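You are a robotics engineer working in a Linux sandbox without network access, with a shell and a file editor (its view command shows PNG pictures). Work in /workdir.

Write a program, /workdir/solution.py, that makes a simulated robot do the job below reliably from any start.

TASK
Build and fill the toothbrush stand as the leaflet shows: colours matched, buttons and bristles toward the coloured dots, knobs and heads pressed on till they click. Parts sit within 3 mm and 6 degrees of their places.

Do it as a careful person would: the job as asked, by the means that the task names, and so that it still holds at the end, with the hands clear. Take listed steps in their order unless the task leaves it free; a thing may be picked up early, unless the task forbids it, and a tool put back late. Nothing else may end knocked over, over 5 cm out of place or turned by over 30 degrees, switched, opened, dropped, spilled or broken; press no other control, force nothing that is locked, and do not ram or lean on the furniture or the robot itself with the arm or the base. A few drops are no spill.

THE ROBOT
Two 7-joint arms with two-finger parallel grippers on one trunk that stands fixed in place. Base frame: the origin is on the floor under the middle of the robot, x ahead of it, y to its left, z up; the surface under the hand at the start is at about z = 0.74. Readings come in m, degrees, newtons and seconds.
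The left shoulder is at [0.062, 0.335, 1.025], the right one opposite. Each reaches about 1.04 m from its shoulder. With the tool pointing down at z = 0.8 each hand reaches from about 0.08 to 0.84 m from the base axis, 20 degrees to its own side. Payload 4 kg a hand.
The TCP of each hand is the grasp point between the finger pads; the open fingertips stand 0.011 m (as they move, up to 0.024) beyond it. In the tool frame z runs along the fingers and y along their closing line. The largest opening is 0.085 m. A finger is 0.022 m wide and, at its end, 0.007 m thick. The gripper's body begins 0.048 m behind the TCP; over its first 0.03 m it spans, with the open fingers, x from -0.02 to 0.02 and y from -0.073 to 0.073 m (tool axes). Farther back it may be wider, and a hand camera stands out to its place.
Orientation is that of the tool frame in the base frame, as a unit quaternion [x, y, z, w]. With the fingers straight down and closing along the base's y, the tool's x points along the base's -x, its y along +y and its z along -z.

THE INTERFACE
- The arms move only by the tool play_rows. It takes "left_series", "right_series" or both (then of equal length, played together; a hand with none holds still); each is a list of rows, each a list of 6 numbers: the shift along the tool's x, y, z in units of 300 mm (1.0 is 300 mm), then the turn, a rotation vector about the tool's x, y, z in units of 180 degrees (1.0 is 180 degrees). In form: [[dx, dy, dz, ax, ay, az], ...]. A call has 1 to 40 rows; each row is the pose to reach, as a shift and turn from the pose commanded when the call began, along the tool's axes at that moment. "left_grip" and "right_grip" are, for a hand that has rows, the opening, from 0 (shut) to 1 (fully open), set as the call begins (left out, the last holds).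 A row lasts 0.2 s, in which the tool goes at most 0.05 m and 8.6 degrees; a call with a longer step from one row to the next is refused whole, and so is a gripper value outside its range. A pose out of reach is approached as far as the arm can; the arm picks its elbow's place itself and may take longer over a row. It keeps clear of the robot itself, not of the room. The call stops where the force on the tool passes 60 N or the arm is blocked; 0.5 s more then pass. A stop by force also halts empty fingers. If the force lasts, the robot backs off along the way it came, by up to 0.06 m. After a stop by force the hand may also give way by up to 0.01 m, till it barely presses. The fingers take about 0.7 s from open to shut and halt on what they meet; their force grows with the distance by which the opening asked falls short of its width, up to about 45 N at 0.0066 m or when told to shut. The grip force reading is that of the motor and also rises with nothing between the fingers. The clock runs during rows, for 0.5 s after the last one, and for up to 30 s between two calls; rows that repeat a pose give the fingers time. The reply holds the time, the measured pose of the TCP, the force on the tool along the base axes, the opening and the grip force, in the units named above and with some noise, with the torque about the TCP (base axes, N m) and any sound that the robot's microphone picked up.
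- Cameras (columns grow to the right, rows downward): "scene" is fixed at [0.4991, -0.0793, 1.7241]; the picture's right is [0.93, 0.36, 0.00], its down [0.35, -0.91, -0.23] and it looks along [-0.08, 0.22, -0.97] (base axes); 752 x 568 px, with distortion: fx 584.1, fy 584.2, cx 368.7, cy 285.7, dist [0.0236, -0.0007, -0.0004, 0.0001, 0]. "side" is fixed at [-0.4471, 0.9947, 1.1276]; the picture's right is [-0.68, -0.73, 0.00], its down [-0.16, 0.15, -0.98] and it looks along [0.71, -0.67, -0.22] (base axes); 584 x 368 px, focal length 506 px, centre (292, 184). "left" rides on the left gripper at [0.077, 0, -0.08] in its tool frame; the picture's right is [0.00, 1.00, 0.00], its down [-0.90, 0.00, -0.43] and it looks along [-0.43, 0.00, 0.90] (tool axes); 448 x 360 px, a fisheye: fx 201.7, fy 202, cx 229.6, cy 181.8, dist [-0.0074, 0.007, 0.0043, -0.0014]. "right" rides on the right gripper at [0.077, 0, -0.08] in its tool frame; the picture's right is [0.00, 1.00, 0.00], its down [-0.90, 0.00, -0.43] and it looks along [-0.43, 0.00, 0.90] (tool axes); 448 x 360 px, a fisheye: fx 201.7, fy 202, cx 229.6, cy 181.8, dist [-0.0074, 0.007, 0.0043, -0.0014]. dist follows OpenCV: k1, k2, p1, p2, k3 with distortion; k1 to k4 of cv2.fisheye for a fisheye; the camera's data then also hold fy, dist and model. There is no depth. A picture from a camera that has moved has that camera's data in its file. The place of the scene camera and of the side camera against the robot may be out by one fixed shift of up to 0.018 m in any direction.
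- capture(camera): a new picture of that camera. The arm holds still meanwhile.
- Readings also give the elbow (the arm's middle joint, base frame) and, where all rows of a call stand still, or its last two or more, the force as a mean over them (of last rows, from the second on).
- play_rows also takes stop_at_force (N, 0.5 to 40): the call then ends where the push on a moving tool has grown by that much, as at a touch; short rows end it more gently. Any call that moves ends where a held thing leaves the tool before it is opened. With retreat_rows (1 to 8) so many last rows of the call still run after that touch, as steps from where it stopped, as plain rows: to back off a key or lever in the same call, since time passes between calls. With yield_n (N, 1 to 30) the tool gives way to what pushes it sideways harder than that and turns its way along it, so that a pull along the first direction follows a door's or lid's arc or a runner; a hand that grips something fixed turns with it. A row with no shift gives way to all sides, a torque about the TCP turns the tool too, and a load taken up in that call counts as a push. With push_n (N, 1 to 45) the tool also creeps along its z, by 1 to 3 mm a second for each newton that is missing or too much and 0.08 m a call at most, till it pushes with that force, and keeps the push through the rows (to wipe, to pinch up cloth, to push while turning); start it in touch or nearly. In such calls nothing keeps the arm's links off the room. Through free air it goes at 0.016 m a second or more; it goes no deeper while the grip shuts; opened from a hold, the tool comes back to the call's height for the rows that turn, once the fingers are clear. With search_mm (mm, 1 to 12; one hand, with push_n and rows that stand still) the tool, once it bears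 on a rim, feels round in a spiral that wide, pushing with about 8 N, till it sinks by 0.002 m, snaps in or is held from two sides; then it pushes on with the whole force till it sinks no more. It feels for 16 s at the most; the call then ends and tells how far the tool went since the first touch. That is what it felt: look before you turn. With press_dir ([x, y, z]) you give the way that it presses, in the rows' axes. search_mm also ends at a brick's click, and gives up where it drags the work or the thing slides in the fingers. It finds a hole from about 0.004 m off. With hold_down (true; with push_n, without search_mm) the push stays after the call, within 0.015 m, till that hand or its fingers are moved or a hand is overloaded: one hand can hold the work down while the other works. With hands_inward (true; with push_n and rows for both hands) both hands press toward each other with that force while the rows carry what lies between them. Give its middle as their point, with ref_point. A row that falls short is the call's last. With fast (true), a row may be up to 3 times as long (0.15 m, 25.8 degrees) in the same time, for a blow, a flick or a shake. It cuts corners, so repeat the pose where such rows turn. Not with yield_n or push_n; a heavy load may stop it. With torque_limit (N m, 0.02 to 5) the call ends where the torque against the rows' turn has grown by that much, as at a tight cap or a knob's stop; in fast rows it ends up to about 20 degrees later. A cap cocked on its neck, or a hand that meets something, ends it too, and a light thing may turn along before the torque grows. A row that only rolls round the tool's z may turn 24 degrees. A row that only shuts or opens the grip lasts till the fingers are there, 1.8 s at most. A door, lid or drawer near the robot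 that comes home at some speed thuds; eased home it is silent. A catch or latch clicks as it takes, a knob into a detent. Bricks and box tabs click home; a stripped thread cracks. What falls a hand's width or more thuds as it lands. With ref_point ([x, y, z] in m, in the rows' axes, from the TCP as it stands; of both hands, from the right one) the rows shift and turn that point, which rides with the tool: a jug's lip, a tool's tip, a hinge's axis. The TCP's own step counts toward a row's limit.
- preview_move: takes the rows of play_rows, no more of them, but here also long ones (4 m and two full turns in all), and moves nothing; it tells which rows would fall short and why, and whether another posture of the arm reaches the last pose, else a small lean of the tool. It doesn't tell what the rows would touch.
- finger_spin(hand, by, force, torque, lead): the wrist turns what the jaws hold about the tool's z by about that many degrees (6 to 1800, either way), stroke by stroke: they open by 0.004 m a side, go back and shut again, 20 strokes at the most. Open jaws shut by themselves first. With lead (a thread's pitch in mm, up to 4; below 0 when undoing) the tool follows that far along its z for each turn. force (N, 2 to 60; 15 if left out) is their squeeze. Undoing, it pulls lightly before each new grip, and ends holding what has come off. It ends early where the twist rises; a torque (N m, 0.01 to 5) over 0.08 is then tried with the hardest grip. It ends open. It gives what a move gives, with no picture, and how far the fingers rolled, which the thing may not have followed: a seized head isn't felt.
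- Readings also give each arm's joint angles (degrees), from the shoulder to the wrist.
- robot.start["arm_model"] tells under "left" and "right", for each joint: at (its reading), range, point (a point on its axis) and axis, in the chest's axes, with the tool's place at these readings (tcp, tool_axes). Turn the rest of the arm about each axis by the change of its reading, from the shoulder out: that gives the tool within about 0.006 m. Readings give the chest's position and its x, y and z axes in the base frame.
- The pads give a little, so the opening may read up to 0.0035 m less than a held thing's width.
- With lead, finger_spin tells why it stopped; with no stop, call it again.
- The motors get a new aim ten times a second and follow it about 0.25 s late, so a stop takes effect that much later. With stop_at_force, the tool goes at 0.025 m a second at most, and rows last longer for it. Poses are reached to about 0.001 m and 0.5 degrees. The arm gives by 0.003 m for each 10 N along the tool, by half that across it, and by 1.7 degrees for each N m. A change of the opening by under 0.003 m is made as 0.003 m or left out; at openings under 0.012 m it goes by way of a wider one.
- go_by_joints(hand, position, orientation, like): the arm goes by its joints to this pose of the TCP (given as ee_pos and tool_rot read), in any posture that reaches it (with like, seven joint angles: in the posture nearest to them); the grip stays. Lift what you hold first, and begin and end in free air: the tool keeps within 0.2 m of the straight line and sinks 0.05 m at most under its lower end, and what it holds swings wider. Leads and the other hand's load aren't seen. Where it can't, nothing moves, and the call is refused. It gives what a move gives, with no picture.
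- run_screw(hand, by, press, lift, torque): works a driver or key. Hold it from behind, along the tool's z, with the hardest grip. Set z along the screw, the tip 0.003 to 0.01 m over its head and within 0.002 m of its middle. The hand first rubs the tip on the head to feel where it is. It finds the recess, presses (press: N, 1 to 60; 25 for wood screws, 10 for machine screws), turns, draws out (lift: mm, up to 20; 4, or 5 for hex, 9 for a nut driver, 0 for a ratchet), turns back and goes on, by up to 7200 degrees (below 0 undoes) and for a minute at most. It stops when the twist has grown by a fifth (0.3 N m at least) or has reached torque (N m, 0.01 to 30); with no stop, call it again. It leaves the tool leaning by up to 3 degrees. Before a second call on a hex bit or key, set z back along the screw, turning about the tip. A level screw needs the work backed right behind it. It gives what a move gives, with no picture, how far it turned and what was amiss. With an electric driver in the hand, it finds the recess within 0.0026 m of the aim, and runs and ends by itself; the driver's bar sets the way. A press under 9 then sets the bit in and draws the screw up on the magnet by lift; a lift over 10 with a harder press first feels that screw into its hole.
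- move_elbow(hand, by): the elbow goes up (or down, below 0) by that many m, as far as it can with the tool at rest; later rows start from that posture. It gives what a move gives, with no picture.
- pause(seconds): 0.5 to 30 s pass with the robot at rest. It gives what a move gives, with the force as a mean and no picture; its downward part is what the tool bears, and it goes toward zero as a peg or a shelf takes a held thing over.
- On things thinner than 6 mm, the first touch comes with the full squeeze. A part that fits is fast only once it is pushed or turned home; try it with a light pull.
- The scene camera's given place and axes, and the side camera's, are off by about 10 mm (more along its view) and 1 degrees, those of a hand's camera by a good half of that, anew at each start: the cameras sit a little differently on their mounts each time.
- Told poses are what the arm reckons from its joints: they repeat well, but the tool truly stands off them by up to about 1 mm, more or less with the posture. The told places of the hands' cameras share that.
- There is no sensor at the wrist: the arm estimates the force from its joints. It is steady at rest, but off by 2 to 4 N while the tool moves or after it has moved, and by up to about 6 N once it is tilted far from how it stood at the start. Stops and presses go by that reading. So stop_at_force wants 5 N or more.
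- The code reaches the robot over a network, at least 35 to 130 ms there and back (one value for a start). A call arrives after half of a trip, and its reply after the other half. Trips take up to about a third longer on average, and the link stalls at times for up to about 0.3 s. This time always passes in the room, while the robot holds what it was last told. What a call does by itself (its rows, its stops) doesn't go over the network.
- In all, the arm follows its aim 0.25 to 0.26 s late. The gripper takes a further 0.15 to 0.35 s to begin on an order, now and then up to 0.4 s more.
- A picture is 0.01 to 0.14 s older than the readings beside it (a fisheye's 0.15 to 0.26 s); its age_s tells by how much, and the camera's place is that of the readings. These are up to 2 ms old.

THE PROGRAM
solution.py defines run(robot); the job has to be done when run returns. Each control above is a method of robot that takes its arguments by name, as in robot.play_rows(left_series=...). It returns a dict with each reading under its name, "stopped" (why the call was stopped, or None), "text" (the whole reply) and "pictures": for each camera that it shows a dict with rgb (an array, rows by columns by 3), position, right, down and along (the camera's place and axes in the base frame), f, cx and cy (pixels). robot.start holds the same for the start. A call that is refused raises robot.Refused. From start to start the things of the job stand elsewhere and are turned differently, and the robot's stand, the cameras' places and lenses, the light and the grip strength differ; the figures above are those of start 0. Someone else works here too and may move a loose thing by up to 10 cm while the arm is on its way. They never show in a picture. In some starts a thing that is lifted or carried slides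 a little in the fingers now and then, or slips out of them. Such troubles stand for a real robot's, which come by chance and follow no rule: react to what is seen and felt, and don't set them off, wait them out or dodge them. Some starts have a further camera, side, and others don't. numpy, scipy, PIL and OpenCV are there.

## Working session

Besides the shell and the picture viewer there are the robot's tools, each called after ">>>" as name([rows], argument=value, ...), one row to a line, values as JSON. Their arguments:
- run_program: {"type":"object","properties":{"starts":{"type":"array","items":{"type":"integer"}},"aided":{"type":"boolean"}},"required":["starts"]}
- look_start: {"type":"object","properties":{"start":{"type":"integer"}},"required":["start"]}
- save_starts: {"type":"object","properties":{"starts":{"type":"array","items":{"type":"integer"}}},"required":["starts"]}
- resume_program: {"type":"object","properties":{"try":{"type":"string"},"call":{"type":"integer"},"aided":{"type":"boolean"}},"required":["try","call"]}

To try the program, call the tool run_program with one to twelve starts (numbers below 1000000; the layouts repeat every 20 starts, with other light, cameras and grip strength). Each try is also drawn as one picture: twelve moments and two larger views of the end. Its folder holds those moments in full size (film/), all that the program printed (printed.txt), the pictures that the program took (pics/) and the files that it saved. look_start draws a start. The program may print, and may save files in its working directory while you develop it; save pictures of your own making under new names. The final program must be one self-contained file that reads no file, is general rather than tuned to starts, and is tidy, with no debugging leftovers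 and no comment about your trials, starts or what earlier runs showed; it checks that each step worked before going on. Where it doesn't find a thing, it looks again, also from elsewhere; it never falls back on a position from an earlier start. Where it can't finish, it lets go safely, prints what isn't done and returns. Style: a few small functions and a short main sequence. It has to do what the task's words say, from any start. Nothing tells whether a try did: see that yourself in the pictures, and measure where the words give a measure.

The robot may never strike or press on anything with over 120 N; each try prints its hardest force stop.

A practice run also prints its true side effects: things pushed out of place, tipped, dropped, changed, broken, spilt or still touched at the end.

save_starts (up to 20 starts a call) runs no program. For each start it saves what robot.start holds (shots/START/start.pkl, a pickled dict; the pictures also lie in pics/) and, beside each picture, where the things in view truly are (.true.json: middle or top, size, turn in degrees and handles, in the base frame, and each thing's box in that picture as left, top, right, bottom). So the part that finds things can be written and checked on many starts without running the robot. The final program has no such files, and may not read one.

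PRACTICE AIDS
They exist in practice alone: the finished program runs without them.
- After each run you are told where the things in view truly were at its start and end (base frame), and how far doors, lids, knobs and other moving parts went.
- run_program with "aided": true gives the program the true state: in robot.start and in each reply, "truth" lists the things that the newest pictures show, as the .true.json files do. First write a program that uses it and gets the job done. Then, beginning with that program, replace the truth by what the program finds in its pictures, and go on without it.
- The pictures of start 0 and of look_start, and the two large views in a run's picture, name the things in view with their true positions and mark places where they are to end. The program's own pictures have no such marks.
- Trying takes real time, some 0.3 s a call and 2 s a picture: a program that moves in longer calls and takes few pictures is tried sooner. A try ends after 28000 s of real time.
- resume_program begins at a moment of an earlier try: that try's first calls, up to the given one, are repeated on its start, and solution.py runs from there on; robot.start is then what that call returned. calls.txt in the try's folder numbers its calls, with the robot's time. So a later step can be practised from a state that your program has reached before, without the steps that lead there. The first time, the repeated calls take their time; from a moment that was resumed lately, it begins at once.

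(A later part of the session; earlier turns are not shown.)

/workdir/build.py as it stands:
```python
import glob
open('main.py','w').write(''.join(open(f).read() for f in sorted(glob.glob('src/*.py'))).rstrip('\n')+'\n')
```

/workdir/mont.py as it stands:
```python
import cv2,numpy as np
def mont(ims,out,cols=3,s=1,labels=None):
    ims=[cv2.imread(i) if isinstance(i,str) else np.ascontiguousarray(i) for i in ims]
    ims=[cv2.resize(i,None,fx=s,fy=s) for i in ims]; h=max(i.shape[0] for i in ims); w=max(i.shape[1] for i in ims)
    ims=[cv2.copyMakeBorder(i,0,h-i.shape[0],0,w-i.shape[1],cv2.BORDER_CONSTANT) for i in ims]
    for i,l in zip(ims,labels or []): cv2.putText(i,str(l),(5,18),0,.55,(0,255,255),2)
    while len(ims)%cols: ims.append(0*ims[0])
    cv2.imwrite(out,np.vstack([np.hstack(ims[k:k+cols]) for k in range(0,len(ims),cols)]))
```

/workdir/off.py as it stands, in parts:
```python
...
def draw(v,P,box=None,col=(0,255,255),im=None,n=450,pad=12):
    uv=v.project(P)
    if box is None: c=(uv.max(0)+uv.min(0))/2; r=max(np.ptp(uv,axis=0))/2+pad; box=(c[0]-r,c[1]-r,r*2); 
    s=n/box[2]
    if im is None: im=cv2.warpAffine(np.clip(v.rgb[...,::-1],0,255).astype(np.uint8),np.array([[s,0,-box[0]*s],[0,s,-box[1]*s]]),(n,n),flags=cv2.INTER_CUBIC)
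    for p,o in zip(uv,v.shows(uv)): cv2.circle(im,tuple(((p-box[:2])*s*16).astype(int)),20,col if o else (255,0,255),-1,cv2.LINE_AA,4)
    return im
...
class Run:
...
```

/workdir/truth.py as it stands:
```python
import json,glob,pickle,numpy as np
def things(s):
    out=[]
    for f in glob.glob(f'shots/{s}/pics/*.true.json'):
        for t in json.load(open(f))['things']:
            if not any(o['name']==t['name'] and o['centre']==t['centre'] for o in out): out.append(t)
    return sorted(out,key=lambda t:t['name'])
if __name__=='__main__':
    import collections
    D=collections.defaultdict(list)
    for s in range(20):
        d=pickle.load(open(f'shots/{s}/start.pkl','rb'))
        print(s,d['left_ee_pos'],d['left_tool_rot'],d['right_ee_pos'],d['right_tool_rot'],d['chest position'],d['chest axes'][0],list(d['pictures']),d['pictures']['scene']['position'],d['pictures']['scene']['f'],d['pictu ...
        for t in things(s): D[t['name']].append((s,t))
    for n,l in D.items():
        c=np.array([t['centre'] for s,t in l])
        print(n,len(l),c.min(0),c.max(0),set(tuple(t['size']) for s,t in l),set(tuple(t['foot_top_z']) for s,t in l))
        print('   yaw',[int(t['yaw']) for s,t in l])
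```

```bash
cd /workdir && f() { ./lg $1 $2 $3 $4| grep -v "fit standing\|fit fallen\|view \|gap" | sed "s/{'stop_at_force': 7}//; s/q3467.*'stopped.*: /-/; s/np.float64//" | cut -c1-150; }; f 047_start143 555 700 | grep -v "grip': 1.0\|go_b"
```

```text
 555 901 r play  [388. -28.8 820.1] F [ 1. -2.3 1.6] w29.1 g51 -TOUCH']
 556 902 r play {'right_grip': 0.565} [388. -28.8 820.1] F [ 1.3 -1.8 1.2] w48.4 g0 q3467 [-28. 110. 38. 101.] 
 559 906 fit follow_base marks.<lambda> [100] sup 0.80 d [-0.6 -0.9 0. ] [ 0. -0. -0.3] -> [417.5 50.5 758. ] -0.3
 559 906 fit inspect timer.outline [100] sup 0.91 d [ 0. -0.8 0. ] [ 0. -0. -0.] -> [386.9 -29.2 748. ] -45.0
 559 906 ===== tube [ 593.8 -307.1 741.1][-136.4 0. -0. ]
 559 906 plan tube right grip [-136. -16.] key 0 -16 turn 0 tilt 0 > False
 562 912 r play {'right_grip': 0.624} [ 591.9 -308.7 899.7] F [ 1.7 -1.2 0. ] w53.5 g0 q3467 [-1. 65. 81. 33.] 
 564 913 plan tube right grip [-146. -16.] key 0 -16 turn 0 tilt 0 > False
 566 916 r play {'right_grip': 0.624} [ 593.1 -308.3 900.2] F [ 2.2 -1.1 0. ] w53.5 g0 q3467 [ 0. 63. 84. 27.] 
 568 920 r play  [ 592.6 -308.4 838.9] F [ 1.4 -0.9 0.9] w53.5 g0 q3467 [ 0. 67. 76. 26.] 
 570 921 fit take tube.outline [102] sup 0.81 d [ 0.2 -0.2 -0.2] [-0. 0. -0.8] -> [ 594.7 -307.8 741. ] -146.3
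 571 923 r play {'right_grip': (0.353)} [ 593. -308.4 840.3] F [ 1.2 -0.7 2.6] w33.9 g28 q3467 [ 0. 66. 76. 26.] 
 572 926 TROUBLE in put it slipped out of the fingers
 583 944 search tube [ 564. -256.3 756.8][ 129.9 84.1 -180. ]
 594 961 search tube [ 564.1 -255.3 757.2][129.5 83.7 180. ]
 594 961 PRINT tube: it slipped out of the fingers
 597 968 TROUBLE in approach no hand can take it to its place
 597 968 plan tube right grip [-360. -8.] key 0 -8 turn 0 tilt 0 > False
 597 968 plan tube left grip [360. -8.] key 0 -8 turn 0 tilt 0 > False
 597 968 plan tube right grip [-360. -8.] key 0 -8 turn 0 tilt 0 > False
 597 968 plan tube left grip [ 0. -8.] key 0 -8 turn 0 tilt 0 > False
 597 968 plan tube right grip [-360. -8.] key 0 -8 turn 0 tilt 0 > False
 597 968 plan tube right grip [ 0. -8.] key 0 -8 turn 0 tilt 0 > False
 597 968 plan tube left grip [230. -40.] key -180 50 turn 90 tilt 90 > (0, array([320., 440., 740.]))
 597 968 plan tube left grip [230. -40.] key -180 50 turn 60 tilt 90 > (0, array([320., 320., 740.]))
 597 968 plan tube right grip [-230. -45.] key -180 45 turn 75 tilt 90 > (0, array([ 320., -320., 740.]))
 597 968 plan tube right grip [-230. -26.] key -180 70 turn 0 tilt 90 > (90, array([ 314., -313., 754.]))
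 597 968 plan tube right grip [-230. -26.] key -180 70 turn 0 tilt 90 > (90, array([ 314., -313., 754.]))
 600 982 r play {'right_grip': 0.624} [ 597.8 -294.7 900. ] F [ 2. -1.3 0.3] w53.2 g0 q3467 [ 15. 58. 93. -35.] 
 602 983 plan tube right grip [-231. -26.] key -180 70 turn 0 tilt 90 > (90, array([ 314., -313., 754.]))
 604 986 r play {'right_grip': 0.624} [ 597.8 -294.7 900. ] F [ 2. -1.3 0.3] w53.2 g0 q3467 [ 15. 58. 93. -35.] 
 606 990 r play  [ 597.5 -295.3 831.6] F [ 1.7 -0.5 0.9] w53.2 g0 q3467 [ 14. 62. 84. -32.] 
 607 993 r play  [ 597.6 -295.6 767.3] F [ 2.7 -1.7 0.5] w53.2 g0 q3467 [ 14. 64. 78. -29.] 
 608 994 r play {'right_grip': (0.353)} [ 597.7 -295.7 767.6] F [ 2.8 -2. 1.1] w29.1 g26 q3467 [ 14. 64. 78. -29.] 
 609 996 TROUBLE in set_down it slipped out of the fingers
 621 1017 search tube [ 564.6 -255.5 756.8][ 134.6 82.7 -174.6]
 632 1034 search tube [ 564.3 -255.2 756.6][129.3 83.1 180. ]
 632 1034 PRINT tube: it slipped out of the fingers
 635 1041 TROUBLE in approach no hand can take it to its place
 635 1041 plan tube right grip [-360. -8.] key 0 -8 turn 0 tilt 0 > False
 635 1041 plan tube left grip [360. -8.] key 0 -8 turn 0 tilt 0 > False
 635 1041 plan tube right grip [-360. -8.] key 0 -8 turn 0 tilt 0 > False
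 635 1041 plan tube left grip [ 0. -8.] key 0 -8 turn 0 tilt 0 > False
 635 1041 plan tube right grip [-360. -8.] key 0 -8 turn 0 tilt 0 > False
 635 1041 plan tube right grip [ 0. -8.] key 0 -8 turn 0 tilt 0 > False
 635 1041 plan tube left grip [230. -40.] key -180 50 turn 90 tilt 90 > (0, array([320., 440., 740.]))
 635 1041 plan tube left grip [230. -40.] key -180 50 turn 60 tilt 90 > (0, array([320., 320., 740.]))
 635 1041 plan tube right grip [-230. -45.] key -180 45 turn 75 tilt 90 > (0, array([ 320., -320., 740.]))
 635 1041 plan tube right grip [-51. 27.] key 0 -70 turn 0 tilt 90 > (90, array([ 314., -313., 754.]))
 635 1041 plan tube right grip [-51. 27.] key 0 -70 turn 0 tilt 90 > (90, array([ 314., -313., 754.]))
 637 1053 r play {'right_grip': 0.624} [ 597.4 -294.4 899.9] F [ 2.4 -1.8 0.6] w53.2 g0 q3467 [ -8. 57. 89. 136.] 
 639 1054 plan tube right grip [-51. 27.] key 0 -70 turn 0 tilt 90 > (90, array([ 314., -313., 754.]))
 641 1056 r play {'right_grip': 0.624} [ 596.8 -295. 899.9] F [ 1.9 -2.3 0.6] w53.2 g0 q3467 [ -8. 57. 90. 136.] 
 643 1061 r play  [ 596.4 -295. 831.3] F [ 2. -1.5 1. ] w53.2 g0 q3467 [ -7. 61. 82. 139.] 
 644 1064 r play  [ 596.4 -294.8 767.6] F [ 2.7 -1.6 0.3] w53.2 g0 q3467 [ -7. 63. 75. 141.] 
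 645 1065 r play {'right_grip': (0.353)} [ 596.5 -295. 768.1] F [ 2.7 -1.9 0.7] w28.8 g31 q3467 [ -7. 63. 75. 141.] 
 646 1066 TROUBLE in set_down it slipped out of the fingers
 657 1084 search tube [ 563.7 -254.9 756.2][129.1 83.8 179.9]
 671 1118 search tube [ 564. -254.9 756.4][128.9 83.9 179.6]
 671 1118 PRINT tube: it slipped out of the fingers
 674 1124 TROUBLE in approach no hand can take it to its place
 674 1124 plan tube right grip [-360. -8.] key 0 -8 turn 0 tilt 0 > False
 674 1124 plan tube left grip [360. -8.] key 0 -8 turn 0 tilt 0 > False
 674 1124 plan tube right grip [-360. -8.] key 0 -8 turn 0 tilt 0 > False
 674 1124 plan tube left grip [ 0. -8.] key 0 -8 turn 0 tilt 0 > False
 674 1124 plan tube right grip [-360. -8.] key 0 -8 turn 0 tilt 0 > False
 674 1124 plan tube right grip [ 0. -8.] key 0 -8 turn 0 tilt 0 > False
 674 1124 plan tube left grip [230. -40.] key -180 50 turn 90 tilt 90 > (0, array([320., 440., 740.]))
 674 1124 plan tube left grip [230. -40.] key -180 50 turn 60 tilt 90 > (0, array([320., 320., 740.]))
 674 1124 plan tube right grip [-230. -45.] key -180 45 turn 75 tilt 90 > (0, array([ 320., -320., 740.]))
 674 1124 plan tube right grip [-231. -26.] key -180 70 turn 0 tilt 90 > (90, array([ 314., -313., 754.]))
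 674 1124 plan tube right grip [-231. -26.] key -180 70 turn 0 tilt 90 > (90, array([ 314., -313., 754.]))
 677 1140 r play {'right_grip': 0.624} [ 596.2 -295.2 900. ] F [ 2.7 -2.3 -0.1] w52.9 g0 q3467 [ 15. 58. 92. -35.] 
 679 1141 plan tube right grip [-231. -26.] key -180 70 turn 0 tilt 90 > (90, array([ 314., -313., 754.]))
 681 1143 r play {'right_grip': 0.624} [ 596.2 -295.2 900. ] F [ 2.7 -2.2 -0.1] w52.9 g0 q3467 [ 15. 58. 92. -35.] 
 683 1148 r play  [ 596.9 -294.4 831.6] F [ 1.1 -1.4 0.4] w52.9 g0 q3467 [ 14. 62. 84. -32.] 
 684 1151 r play  [ 596.6 -294.8 768.4] F [ 2.4 -2.4 1.1] w52.9 g0 q3467 [ 15. 64. 78. -29.] 
 685 1152 r play {'right_grip': (0.353)} [ 596.6 -295. 768.5] F [ 2.3 -2.5 1.4] w31.1 g4 q3467 [ 15. 64. 78. -29.] 
 686 1154 r play {'right_grip': (0.312)} [ 596.7 -295. 768.7] F [ 1.8 -2.3 3.6] w29.1 g13 q3467 [ 15. 64. 78. -29.] 
 687 1155 TROUBLE in set_down it slipped out of the fingers
 699 1177 search tube [ 577.8 -299.3 757.7][ 141. 84.4 -179.6]
```

```bash
cd /workdir && ./lg 047_start143 607 610 all | cut -c1-200;  ./lg 047_start143 645 647 all; ./lg 047_start143 685 688 all; f() { ./lg $1 $2 $3 $4| grep -v "fit standing\|fit fallen\|view \|gap" | sed "s/{'stop_at_force': 7}//; s/q3467.*'stopped.*: /-/; s/np.float64//" | cut -c1-150; }; f 047_start143 700 800 | grep -v "grip': 1.0\|go_b\|grip .-*3*6*0. -8"; python - <<'EOF'
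from off import *
r=Run('047_start143')
import re
L=open('runs/047_start143/log.txt').read()
ids=[int(m.group(2)) for m in re.finditer(r'^ *(\d+) +\d+ +view (\d+)',L,re.M) if 584<=int(m.group(1))<=602]
ims=[]
for i in ids:
    v=r.v(i); P=np.array([[.564,-.255,.757],[.63,-.335,.765]]); ims.append(draw(v,P,n=450,pad=30))
mont(ims,'v/a.png',cols=4,s=1,labels=[str(i) for i in ids])
EOF
```

```text
 607 993 r play {'stop_at_force': 7} [ 597.6 -295.6 767.3] F [ 2.7 -1.7 0.5] w53.2 g0 q3467 [ 14. 64. 78. -29.] 
 607 993 gap -0.2
 608 994 r play {'right_grip': np.float64(0.353)} [ 597.7 -295.7 767.6] F [ 2.8 -2. 1.1] w29.1 g26 q3467 [ 14. 64. 78. -29.] 
 609 996 r play [ 597.6 -295.4 847. ] F [ 2.1 -1.1 -0.2] w30.0 g0 q3467 [ 15. 62. 86. -32.] ['stopped in row 3 (right hand): the held thing left the tool']
 609 996 TROUBLE in set_down it slipped out of the fingers
 610 997 r play [ 597.3 -296. 1060. ] F [ 1.8 -1.1 -0.4] w30.0 g0 q3467 [ 14. 36. 116. -45.] 
 645 1065 r play {'right_grip': np.float64(0.353)} [ 596.5 -295. 768.1] F [ 2.7 -1.9 0.7] w28.8 g31 q3467 [ -7. 63. 75. 141.] 
 646 1066 r play [ 597. -295. 838.3] F [ 2. -1.4 -0.4] w30.0 g0 q3467 [ -8. 61. 82. 138.] ['stopped in row 2 (right hand): the held thing left the tool']
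 646 1066 TROUBLE in set_down it slipped out of the fingers
 647 1068 r play [ 596.9 -294.9 1060.5] F [ 2.8 -2.6 0.5] w30.5 g0 q3467 [-11. 34. 114. 128.] 
 685 1152 r play {'right_grip': np.float64(0.353)} [ 596.6 -295. 768.5] F [ 2.3 -2.5 1.4] w31.1 g4 q3467 [ 15. 64. 78. -29.] 
 686 1154 r play {'right_grip': np.float64(0.312)} [ 596.7 -295. 768.7] F [ 1.8 -2.3 3.6] w29.1 g13 q3467 [ 15. 64. 78. -29.] 
 687 1155 r play [ 596.3 -294.8 913.1] F [ 2.2 -1.2 -0.4] w26.0 g0 q3467 [ 15. 58. 94. -35.] ['stopped in row 4 (right hand): the held thing left the tool']
 687 1155 TROUBLE in set_down it slipped out of the fingers
 688 1157 r play [ 596.9 -294.6 1058.7] F [ 1.6 -1.3 1.2] w26.0 g0 q3467 [ 14. 36. 116. -45.] 
 710 1194 search tube [ 577.9 -298.6 756.8][ 148.7 85.3 -171.6]
 710 1194 PRINT tube: it slipped out of the fingers
 713 1201 TROUBLE in approach no hand can take it to its place
 713 1201 plan tube left grip [ 0. -8.] key 0 -8 turn 0 tilt 0 > False
 713 1201 plan tube right grip [ 0. -8.] key 0 -8 turn 0 tilt 0 > False
 713 1201 plan tube left grip [230. -40.] key -180 50 turn 90 tilt 90 > (0, array([320., 440., 740.]))
 713 1201 plan tube left grip [230. -40.] key -180 50 turn 60 tilt 90 > (0, array([320., 320., 740.]))
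 713 1201 plan tube right grip [-230. -45.] key -180 45 turn 75 tilt 90 > (0, array([ 320., -320., 740.]))
 713 1201 plan tube right grip [-40. 5.] key 0 -90 turn 0 tilt 90 > (90, array([ 314., -313., 754.]))
 713 1201 plan tube right grip [-40. 5.] key 0 -90 turn 0 tilt 90 > (90, array([ 314., -313., 754.]))
 715 1213 r play {'right_grip': 0.624} [ 632.4 -343.6 900.2] F [ 1.3 -1.5 -0.1] w52.9 g0 q3467 [ -8. 65. 74. 140.] 
 717 1214 plan tube right grip [-40. 5.] key 0 -90 turn 0 tilt 90 > (90, array([ 314., -313., 754.]))
 719 1216 r play {'right_grip': 0.624} [ 631.2 -343.5 900.1] F [ 1.2 -1.8 0.7] w52.9 g0 q3467 [ -8. 65. 74. 140.] 
 721 1221 r play  [ 631.3 -342.9 829.9] F [ 0.6 -1.7 0.9] w52.9 g0 q3467 [ -6. 70. 64. 141.] 
 722 1224 r play  [ 631.7 -342.4 765.9] F [ 2.1 -1.4 0.9] w52.9 g0 q3467 [ -6. 72. 57. 140.] 
 723 1226 r play {'right_grip': (0.353)} [ 632. -342.3 766.4] F [ 2. -1.3 0.9] w32.8 g13 q3467 [ -6. 72. 57. 140.] 
 726 1231 fit seen_in_hand tube.outline [131] sup 0.49 d [-0. -0.1 -0.5] [ 0. -0.1 0. ] -> [ 313.7 -313.1 805.6] 54.6
 726 1231 fit seen_in_hand tube.outline [131] sup 0.49 d [-0.2 -0.2 -0.5] [ 0.1 -0.2 -0. ] -> [ 313.7 -313.3 805.2] -8.1
 726 1231 inhand [-0.5 -0.1 0. ] [ 0. -0.1 -0. ]
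 728 1234 r play  [ 359.1 -364.9 765.1] F [ 2.5 -3.1 3.9] w32.8 g13 q3467 [ -2. 134. 14. 132.] 
 729 1236 r play {'right_grip': 0.624} [ 359. -364.9 765.1] F [ 1.7 -2.1 1.9] w52.9 g0 q3467 [ -2. 134. 14. 132.] 
 740 1254 search tube [ 316.9 -310.2 756.1][129.1 82.9 180. ]
 751 1271 search tube [ 316.8 -310.1 757. ][129.4 83.3 180. ]
 753 1278 ===== beaker [387.9 134.8 748.2][-150.3 -0. -0. ]
 753 1278 plan beaker right grip [ -0. -16.] key 150 -16 turn -150 tilt 0 > False
 755 1284 r play {'right_grip': 0.859} [ 385.3 134.8 1012.3] F [ 1.7 -2.4 1.5] w72.8 g0 q3467 [-31. 72. 75. 100.] 
 757 1285 plan beaker right grip [ -0. -16.] key 0 -16 turn 0 tilt 0 > False
 759 1289 r play {'right_grip': 0.859} [ 385.3 134.8 1012.4] F [ 1.3 -1.9 0.8] w72.8 g0 q3467 [-31. 72. 74. 100.] 
 760 1289 r play {'right_grip': 0.859} [ 385.3 134.8 1012.4] F [ 1.2 -1.9 0.8] w72.8 g0 q3467 [-31. 72. 74. 100.] 
 763 1292 fit follow_base marks.<lambda> [139] sup 0.79 d [-0. -0.2 -0. ] [-0. -0. 0.5] -> [417.5 50.3 758. ] 0.1
 763 1292 fit inspect beaker.outline [139] sup 0.90 d [-0.1 0.1 0. ] [0. 0. 0.] -> [387.1 134.8 748.2] 0.0
 763 1292 ===== timer [386.9 -29.2 748. ][-45. 0. 0.]
 763 1292 plan timer left grip [ 15. -16.] key 60 -16 turn -45 tilt 0 > False
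 767 1302 l play {'left_grip': 0.565} [ 387.3 -28.4 1010.4] F [2.4 0.1 0.3] w47.9 g0 q3467 [-35. 87. 72. 89.] 
 769 1303 plan timer left grip [ 15. -16.] key 15 -16 turn 0 tilt 0 > False
 771 1306 l play {'left_grip': 0.565} [ 387.3 -28.4 1010.4] F [2.5 0.1 0.3] w47.9 g0 q3467 [-35. 87. 72. 89.] 
 772 1307 l play {'left_grip': 0.565} [ 387.3 -28.3 1010.4] F [2.5 0.1 0.2] w47.9 g0 q3467 [-35. 87. 72. 89.] 
 775 1309 fit follow_base marks.<lambda> [141] sup 0.81 d [-1.2 0.1 -0.1] [ 0. -0. -0.4] -> [416.3 50.4 758. ] -0.3
 775 1309 fit inspect timer.outline [141] sup 0.89 d [-0.1 0.6 -0. ] [ 0. -0. 0.] -> [386.3 -28.5 748. ] -0.0
 775 1309 ===== tube [ 316.8 -310.1 757. ][129.4 83.3 180. ]
 775 1309 TROUBLE in approach no hand can take it to its place
 775 1309 plan tube right grip [-231. -47.] key -180 50 turn 270 tilt 90 > (0, array([ 320., -440., 740.]))
 775 1309 plan tube right grip [-231. -47.] key -180 50 turn 270 tilt 90 > (0, array([ 320., -440., 740.]))
 780 1321 r play {'right_grip': 0.624} [ 380. -381.3 900.2] F [ 2.5 -1.7 0.5] w52.9 g0 q3467 [16. 91. 93. -9.] 
 782 1322 plan tube right grip [-230. -47.] key -180 50 turn 270 tilt 90 > (0, array([ 320., -440., 740.]))
 784 1325 r play {'right_grip': 0.624} [ 380. -381.5 900. ] F [ 3.3 -2.4 0.8] w52.9 g0 q3467 [16. 91. 93. -9.] 
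 786 1329 r play  [ 379.8 -386.1 830.6] F [ 3.6 -1. 0. ] w52.9 g0 q3467 [15. 92. 85. -6.] 
 787 1332 r play  [ 379.9 -386.2 765.7] F [ 1.7 -2.9 0.4] w52.9 g0 q3467 [14. 92. 79. -4.] 
 788 1334 r play {'right_grip': (0.353)} [ 380. -386.3 765.9] F [ 2. -3.1 0.8] w33.6 g25 q3467 [14. 92. 79. -4.] 
 792 1341 fit seen_in_hand tube.outline [143] sup 0.37 d [ 0.1 0.1 -0. ] [-0. 0.3 0. ] -> [ 319.9 -440.8 792.1] -90.1
 792 1341 fit seen_in_hand tube.outline [143] sup 0.43 d [0. 0.8 0.1] [-0.2 0.4 0.1] -> [ 318.8 -441. 792.1] -90.2
 792 1341 inhand [0. 0. 0.] [ 0. -0. 0.]
 794 1344 r play  [ 319.6 -420.1 839.2] F [ 1.2 -2.5 1.5] w33.9 g22 -TOUCH']
 795 1346 r play {'right_grip': 0.624} [ 319.6 -420. 839.1] F [ 1.3 -2.3 1. ] w52.9 g0 q3467 [ 14. 135. 46. -168.] 
```

View /workdir/v/a.png

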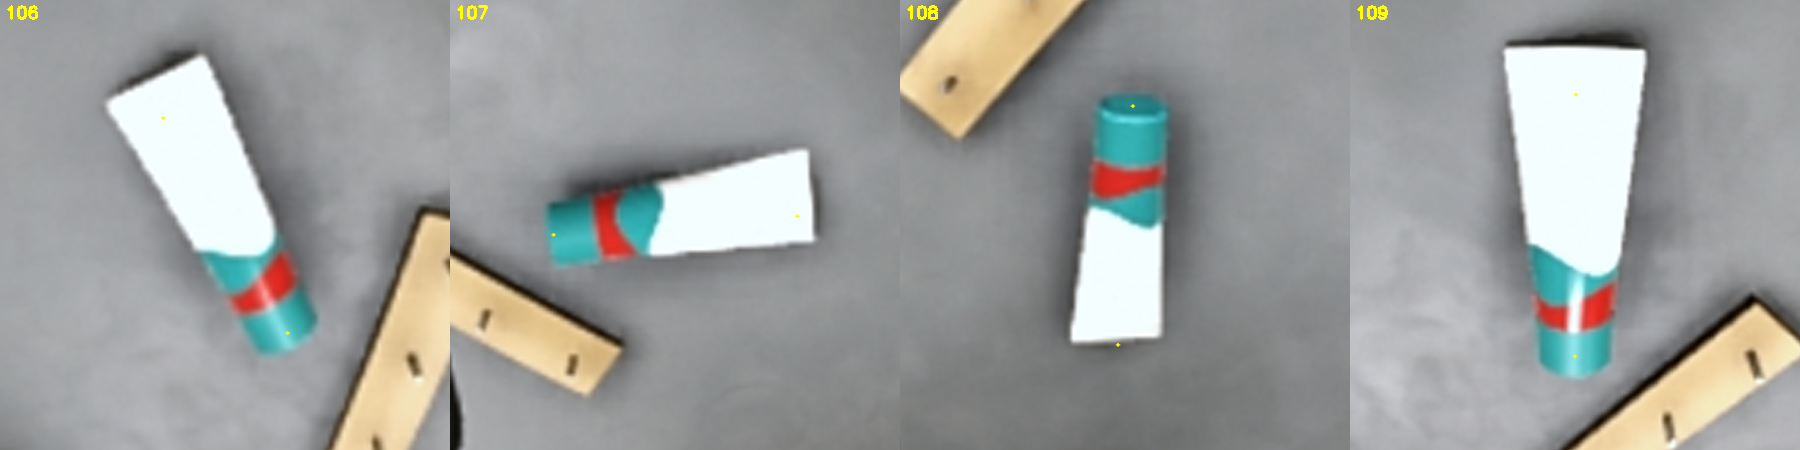

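```bash
cd /workdir && f() { ./lg $1 $2 $3 $4| grep -v "fit standing\|fit fallen\|view \|gap" | sed "s/{'stop_at_force': 7}//; s/q3467.*'stopped.*: /-/; s/np.float64//; s/'stops so far: 1, the hardest at 61 N'//" | cut -c1-170; }; f 047_start149 262 292 all; echo ...; f 047_start149 327 365 all
```

```text
 262 442 r play  [ 508. -129.1 874.1] F [-2.4 1.1 1.4] w25.5 g40 -TOUCH']
 263 443 r play {'stop_at_force': 40} [ 507.6 -129.5 874.1] F [ 0.3 2. 10.7] w25.5 g40 q3467 [ -3. 84. 64. -23.] 
 264 444 r play {'stop_at_force': 40} [ 507.6 -129.5 873.9] F [-0.2 2.4 15.4] w25.5 g40 q3467 [ -3. 83. 65. -22.] 
 265 444 r play {'stop_at_force': 40} [ 507.3 -129.6 873.9] F [ 0.6 1.6 20.2] w25.5 g40 q3467 [ -3. 84. 64. -23.] 
 266 446 r play {'stop_at_force': 40} [ 508. -129.8 874.1] F [-4. 1.5 0.5] w25.5 g39 q3467 [ -3. 83. 65. -22.] 
 267 447 r play {'right_grip': 0.518} [ 508. -129.9 874. ] F [-3.9 1. -0.6] w44.5 g0 q3467 [ -3. 83. 65. -22.] 
 268 447 r play [ 507.9 -130.1 901. ] F [-2.7 2. -1.3] w44.5 g0 q3467 [ -3. 82. 68. -23.] 
 269 448 r play [ 506.5 -129.9 902.4] F [-2.8 1.5 -2.1] w44.5 g0 q3467 [ -3. 82. 69. -23.] 
 270 450 r play {'right_grip': 0.0} [ 506.5 -129.8 902.3] F [-2.7 1.5 -2.2] w0.0 g31 q3467 [ -3. 82. 69. -23.] 
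 271 452 r play  [ 507.3 -129.6 886.9] F [-1.4 0.4 -0.2] w0.0 g30 -TOUCH']
 272 453 r play {'stop_at_force': 40} [ 506.9 -129.7 886.6] F [-2.6 2.8 11.6] w0.0 g30 q3467 [ -3. 83. 66. -23.] 
 273 454 r play {'stop_at_force': 40} [ 506.3 -129.9 886.5] F [-0.8 0.8 15.7] w0.0 g30 q3467 [ -3. 83. 66. -23.] 
 274 455 r play {'stop_at_force': 40} [ 506.1 -129.8 885.8] F [ 1.5 2. 17.2] w0.0 g30 q3467 [ -3. 83. 66. -23.] ['heard: snap']
 275 456 r play {'stop_at_force': 40} [ 506.2 -129.5 886.2] F [ 0.2 -0.4 -1.3] w0.0 g30 q3467 [ -3. 83. 66. -23.] 
 276 457 r play {'right_grip': 0.518} [ 506.4 -129.8 885.5] F [ 0.5 1. -0.3] w44.1 g0 q3467 [ -3. 83. 66. -23.] 
 277 458 r play [ 506.1 -130. 906.5] F [-1.1 0. -0.3] w44.1 g0 q3467 [ -3. 82. 69. -23.] 
 279 460 fit follow_base marks.<lambda> [54] sup 0.63 d [-0.1 0.8 -0.2] [-0. 0. 0.] -> [468.9 -0.8 757.9] -0.4
 279 460 fit inspect knob.outline [54] sup 0.86 d [0.4 0.6 0. ] [ 0. -0. -0.] -> [ 504.6 -128.5 839.8] -0.4
 279 460 ===== knob [ 496.8 -180.2 741.2][ 0. -0. -0.]
 279 460 plan knob left grip [ 45. -16.] key 45 -16 turn 0 tilt 0 > False
 280 462 r play [ 506.1 -129.8 1060.2] F [-2.6 1.1 -3.1] w44.1 g0 q3467 [ -3. 63. 94. -24.] 
 281 470 r go_b [ 379.6 -400.1 1100.1] F [-1.9 -0.9 -0.7] w44.1 g0 q3467 [ -0. 94. 84. 122.] 
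 282 474 l play [ 494.1 -183.7 905.4] F [0.2 0.5 0.5] w56.2 g0 q3467 [-13. 31. 91. 74.] 
 283 476 l play {'left_grip': 0.518} [ 494.1 -183.5 905.2] F [0.5 0.1 0.4] w44.5 g0 q3467 [-13. 32. 91. 74.] 
 285 477 plan knob left grip [ 45. -16.] key 45 -16 turn 0 tilt 0 > False
 286 479 l play [ 491.6 -183.1 905.2] F [ 1.8 -1. -0.6] w44.5 g0 q3467 [-13. 32. 91. 74.] 
 287 479 l play {'left_grip': 0.518} [ 491.6 -183.1 905. ] F [ 1.8 -1.1 -0.7] w44.5 g0 q3467 [-13. 32. 91. 74.] 
 288 481 l play [ 491.6 -183.1 905.1] F [ 1.6 -1.1 -0.7] w44.5 g0 q3467 [-13. 32. 91. 74.] 
 289 484 l play  [ 491.9 -182.4 834.8] F [ 0.8 -0.7 1.2] w44.5 g0 q3467 [-12. 40. 81. 70.] 
 290 487 l play  [ 491.1 -182.1 770.8] F [0.4 0.7 0.1] w44.5 g0 q3467 [-12. 43. 74. 68.] 
 292 488 fit take knob.outline [56] sup 0.75 d [-0.8 -1. -0.1] [0. 0. 0.] -> [ 494.4 -180.8 741.1] 0.0
...
 327 531 plan knob left grip [225. 0.] key -135 0 turn 0 tilt 0 > False
 328 533 l play [503.4 128.5 947.1] F [ 0.6 -0.2 -1.2] w44.1 g0 q3467 [ 23. 87. 65. -58.] []
 329 533 l play {'left_grip': 0.518} [503.5 128.5 947.2] F [ 0.4 0. -1.3] w44.1 g0 q3467 [ 23. 87. 65. -58.] []
 330 535 l play [503.4 128.6 947.1] F [ 0.6 -0.1 -1.3] w44.1 g0 q3467 [ 23. 87. 65. -58.] []
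 331 538 l play  [503.6 129.6 870.5] F [-0.2 -0.6 0.3] w44.1 g0 q3467 [ 21. 94. 54. -56.] []
 332 539 pause []
 333 539 fit take knob.outline [60] sup 0.94 d [-0.2 -0.6 0. ] [-0. -0. 0.] -> [503.1 128.4 839.8] 0.0
 334 541 l play {'left_grip': 0.0} [503.5 129.5 870.7] F [-0.5 -0.6 0.5] w25.5 g39 q3467 [ 21. 94. 54. -56.] []
 335 542 l play [504. 130.1 924.6] F [-0.7 -0.4 0.3] w25.5 g40 q3467 [ 22. 90. 62. -58.] []
 336 543 pause []
 337 543 fit seen_in_hand knob.outline [61] sup 0.93 d [-0. 0. -0.2] [-0. 0. -0.] -> [503.2 129.3 893.5] 0.0
 337 543 fit seen_in_hand knob.outline [61] sup 0.93 d [ 0.2 0.1 -0.5] [-0. 0. -0.] -> [503.4 129.4 893.9] 0.0
 337 543 inhand [-0. 0. -0.2] [-0. 0. -0.]
 337 543 fit follow_base marks.<lambda> [61] sup 0.80 d [ 0.4 0.2 -0. ] [-0. 0. 0.2] -> [467.7 1.1 757.6] 0.3
 338 544 l play [503.9 130.6 889.7] F [-0.1 0. -0.5] w25.5 g40 q3467 [ 21. 92. 56. -57.] []
 339 547 l play  [503.8 129.7 870.6] F [ 0.8 -0.1 0.2] w25.5 g40 -TOUCH']
 340 548 l play {'stop_at_force': 40} [503.3 130. 870.6] F [ 1.3 -1.3 11. ] w25.5 g40 q3467 [ 21. 94. 53. -57.] []
 341 549 l play {'stop_at_force': 40} [503.3 129.8 870.6] F [ 1.8 -0.5 15.6] w25.5 g40 q3467 [ 21. 94. 53. -57.] []
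 342 550 l play {'stop_at_force': 40} [503.3 129.9 870.5] F [ 1. -2. 20.4] w25.5 g40 q3467 [ 21. 94. 54. -57.] []
 343 551 l play {'stop_at_force': 40} [503.3 129.9 870.8] F [-0.5 -1.3 -0.2] w25.5 g40 q3467 [ 21. 94. 54. -57.] []
 344 552 l play {'left_grip': 0.518} [503.3 129.9 870.8] F [-0.5 -0.9 -0.6] w44.5 g0 q3467 [ 21. 94. 54. -57.] []
 345 553 l play [504.1 130.4 897.3] F [-0.1 -1.6 -0.6] w44.5 g0 q3467 [ 21. 92. 58. -58.] []
 346 554 l play [503. 129.4 902.7] F [ 0.8 0.4 -1.2] w44.5 g0 q3467 [ 21. 92. 58. -58.] []
 347 555 l play {'left_grip': 0.0} [503. 129.5 902.4] F [ 0.8 0.4 -1.5] w0.0 g30 q3467 [ 21. 92. 58. -58.] []
 348 557 l play  [503.1 129.3 886. ] F [ 0.6 -0.6 1.2] w0.0 g30 -TOUCH']
 349 558 l play {'stop_at_force': 40} [502.2 129.4 885.6] F [ 2.5 -1.2 10.7] w0.0 g30 q3467 [ 21. 93. 56. -58.] []
 350 559 l play {'stop_at_force': 40} [502.5 129.3 885.5] F [ 2.7 -1.3 14.8] w0.0 g30 q3467 [ 21. 93. 56. -58.] []
 351 560 l play {'stop_at_force': 40} [502.5 129.4 885.4] F [ 2.8 -1.9 21.2] w0.0 g30 q3467 [ 21. 93. 55. -57.] []
 352 560 l play {'stop_at_force': 40} [502.1 129.4 885.3] F [ 4.2 -1. 27.1] w0.0 g30 q3467 [ 21. 93. 56. -58.] []
 353 561 l play {'stop_at_force': 40} [501.6 129.7 884.5] F [ 5.1 -1.3 30.9] w0.0 g30 q3467 [ 21. 93. 56. -57.] ['heard: snap', ]
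 354 562 l play {'stop_at_force': 40} [502.6 129.2 884.7] F [1.4 0.3 1.9] w0.0 g30 q3467 [ 21. 93. 56. -58.] []
 355 564 l play {'left_grip': 0.518} [502.6 129.5 883.4] F [1. 0.3 0.1] w44.1 g0 q3467 [ 21. 93. 56. -58.] []
 356 565 l play [502.5 129.5 947.7] F [0.8 0.3 0.3] w44.1 g0 q3467 [ 22. 87. 65. -60.] []
 357 566 pause []
 358 566 fit follow_base marks.<lambda> [62] sup 0.84 d [0.3 0.7 0. ] [-0. 0. -0.] -> [468. 1.8 757.6] 0.3
 358 566 fit inspect knob.outline [62] sup 0.95 d [ 0.4 -1. 0. ] [ 0. -0. -0.] -> [503.8 129. 839.6] 0.3
 358 566 ===== red handle [548.7 205.9 745. ][24.9 0. -0. ]
 358 566 plan red handle left grip [55. 0.] key 30 0 turn 0 tilt 0 > False
 359 570 l play [526.4 168.1 947.8] F [-0.2 -1.9 -0.2] w44.1 g0 q3467 [ 1. 85. 65. 21.] []
 360 573 l play [548.4 206. 947.1] F [ 0.2 -0.9 -0.7] w44.1 g0 q3467 [-19. 83. 66. 102.] []
 361 574 l play {'left_grip': 0.447} [548.4 205.9 948.1] F [ 0.3 -0.6 -0.7] w38.0 g0 q3467 [-19. 83. 66. 102.] []
 362 576 pause []
 363 576 plan red handle left grip [60. -0.] key 30 0 turn 0 tilt 0 > False
 364 578 l play [549.4 205.4 947.9] F [-0.4 -0.1 0.2] w38.0 g0 q3467 [-18. 82. 67. 97.] []
 365 578 l play {'left_grip': 0.447} [549.4 205.5 947.9] F [-0.4 0. 0.1] w38.0 g0 q3467 [-18. 82. 67. 97.] []
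```

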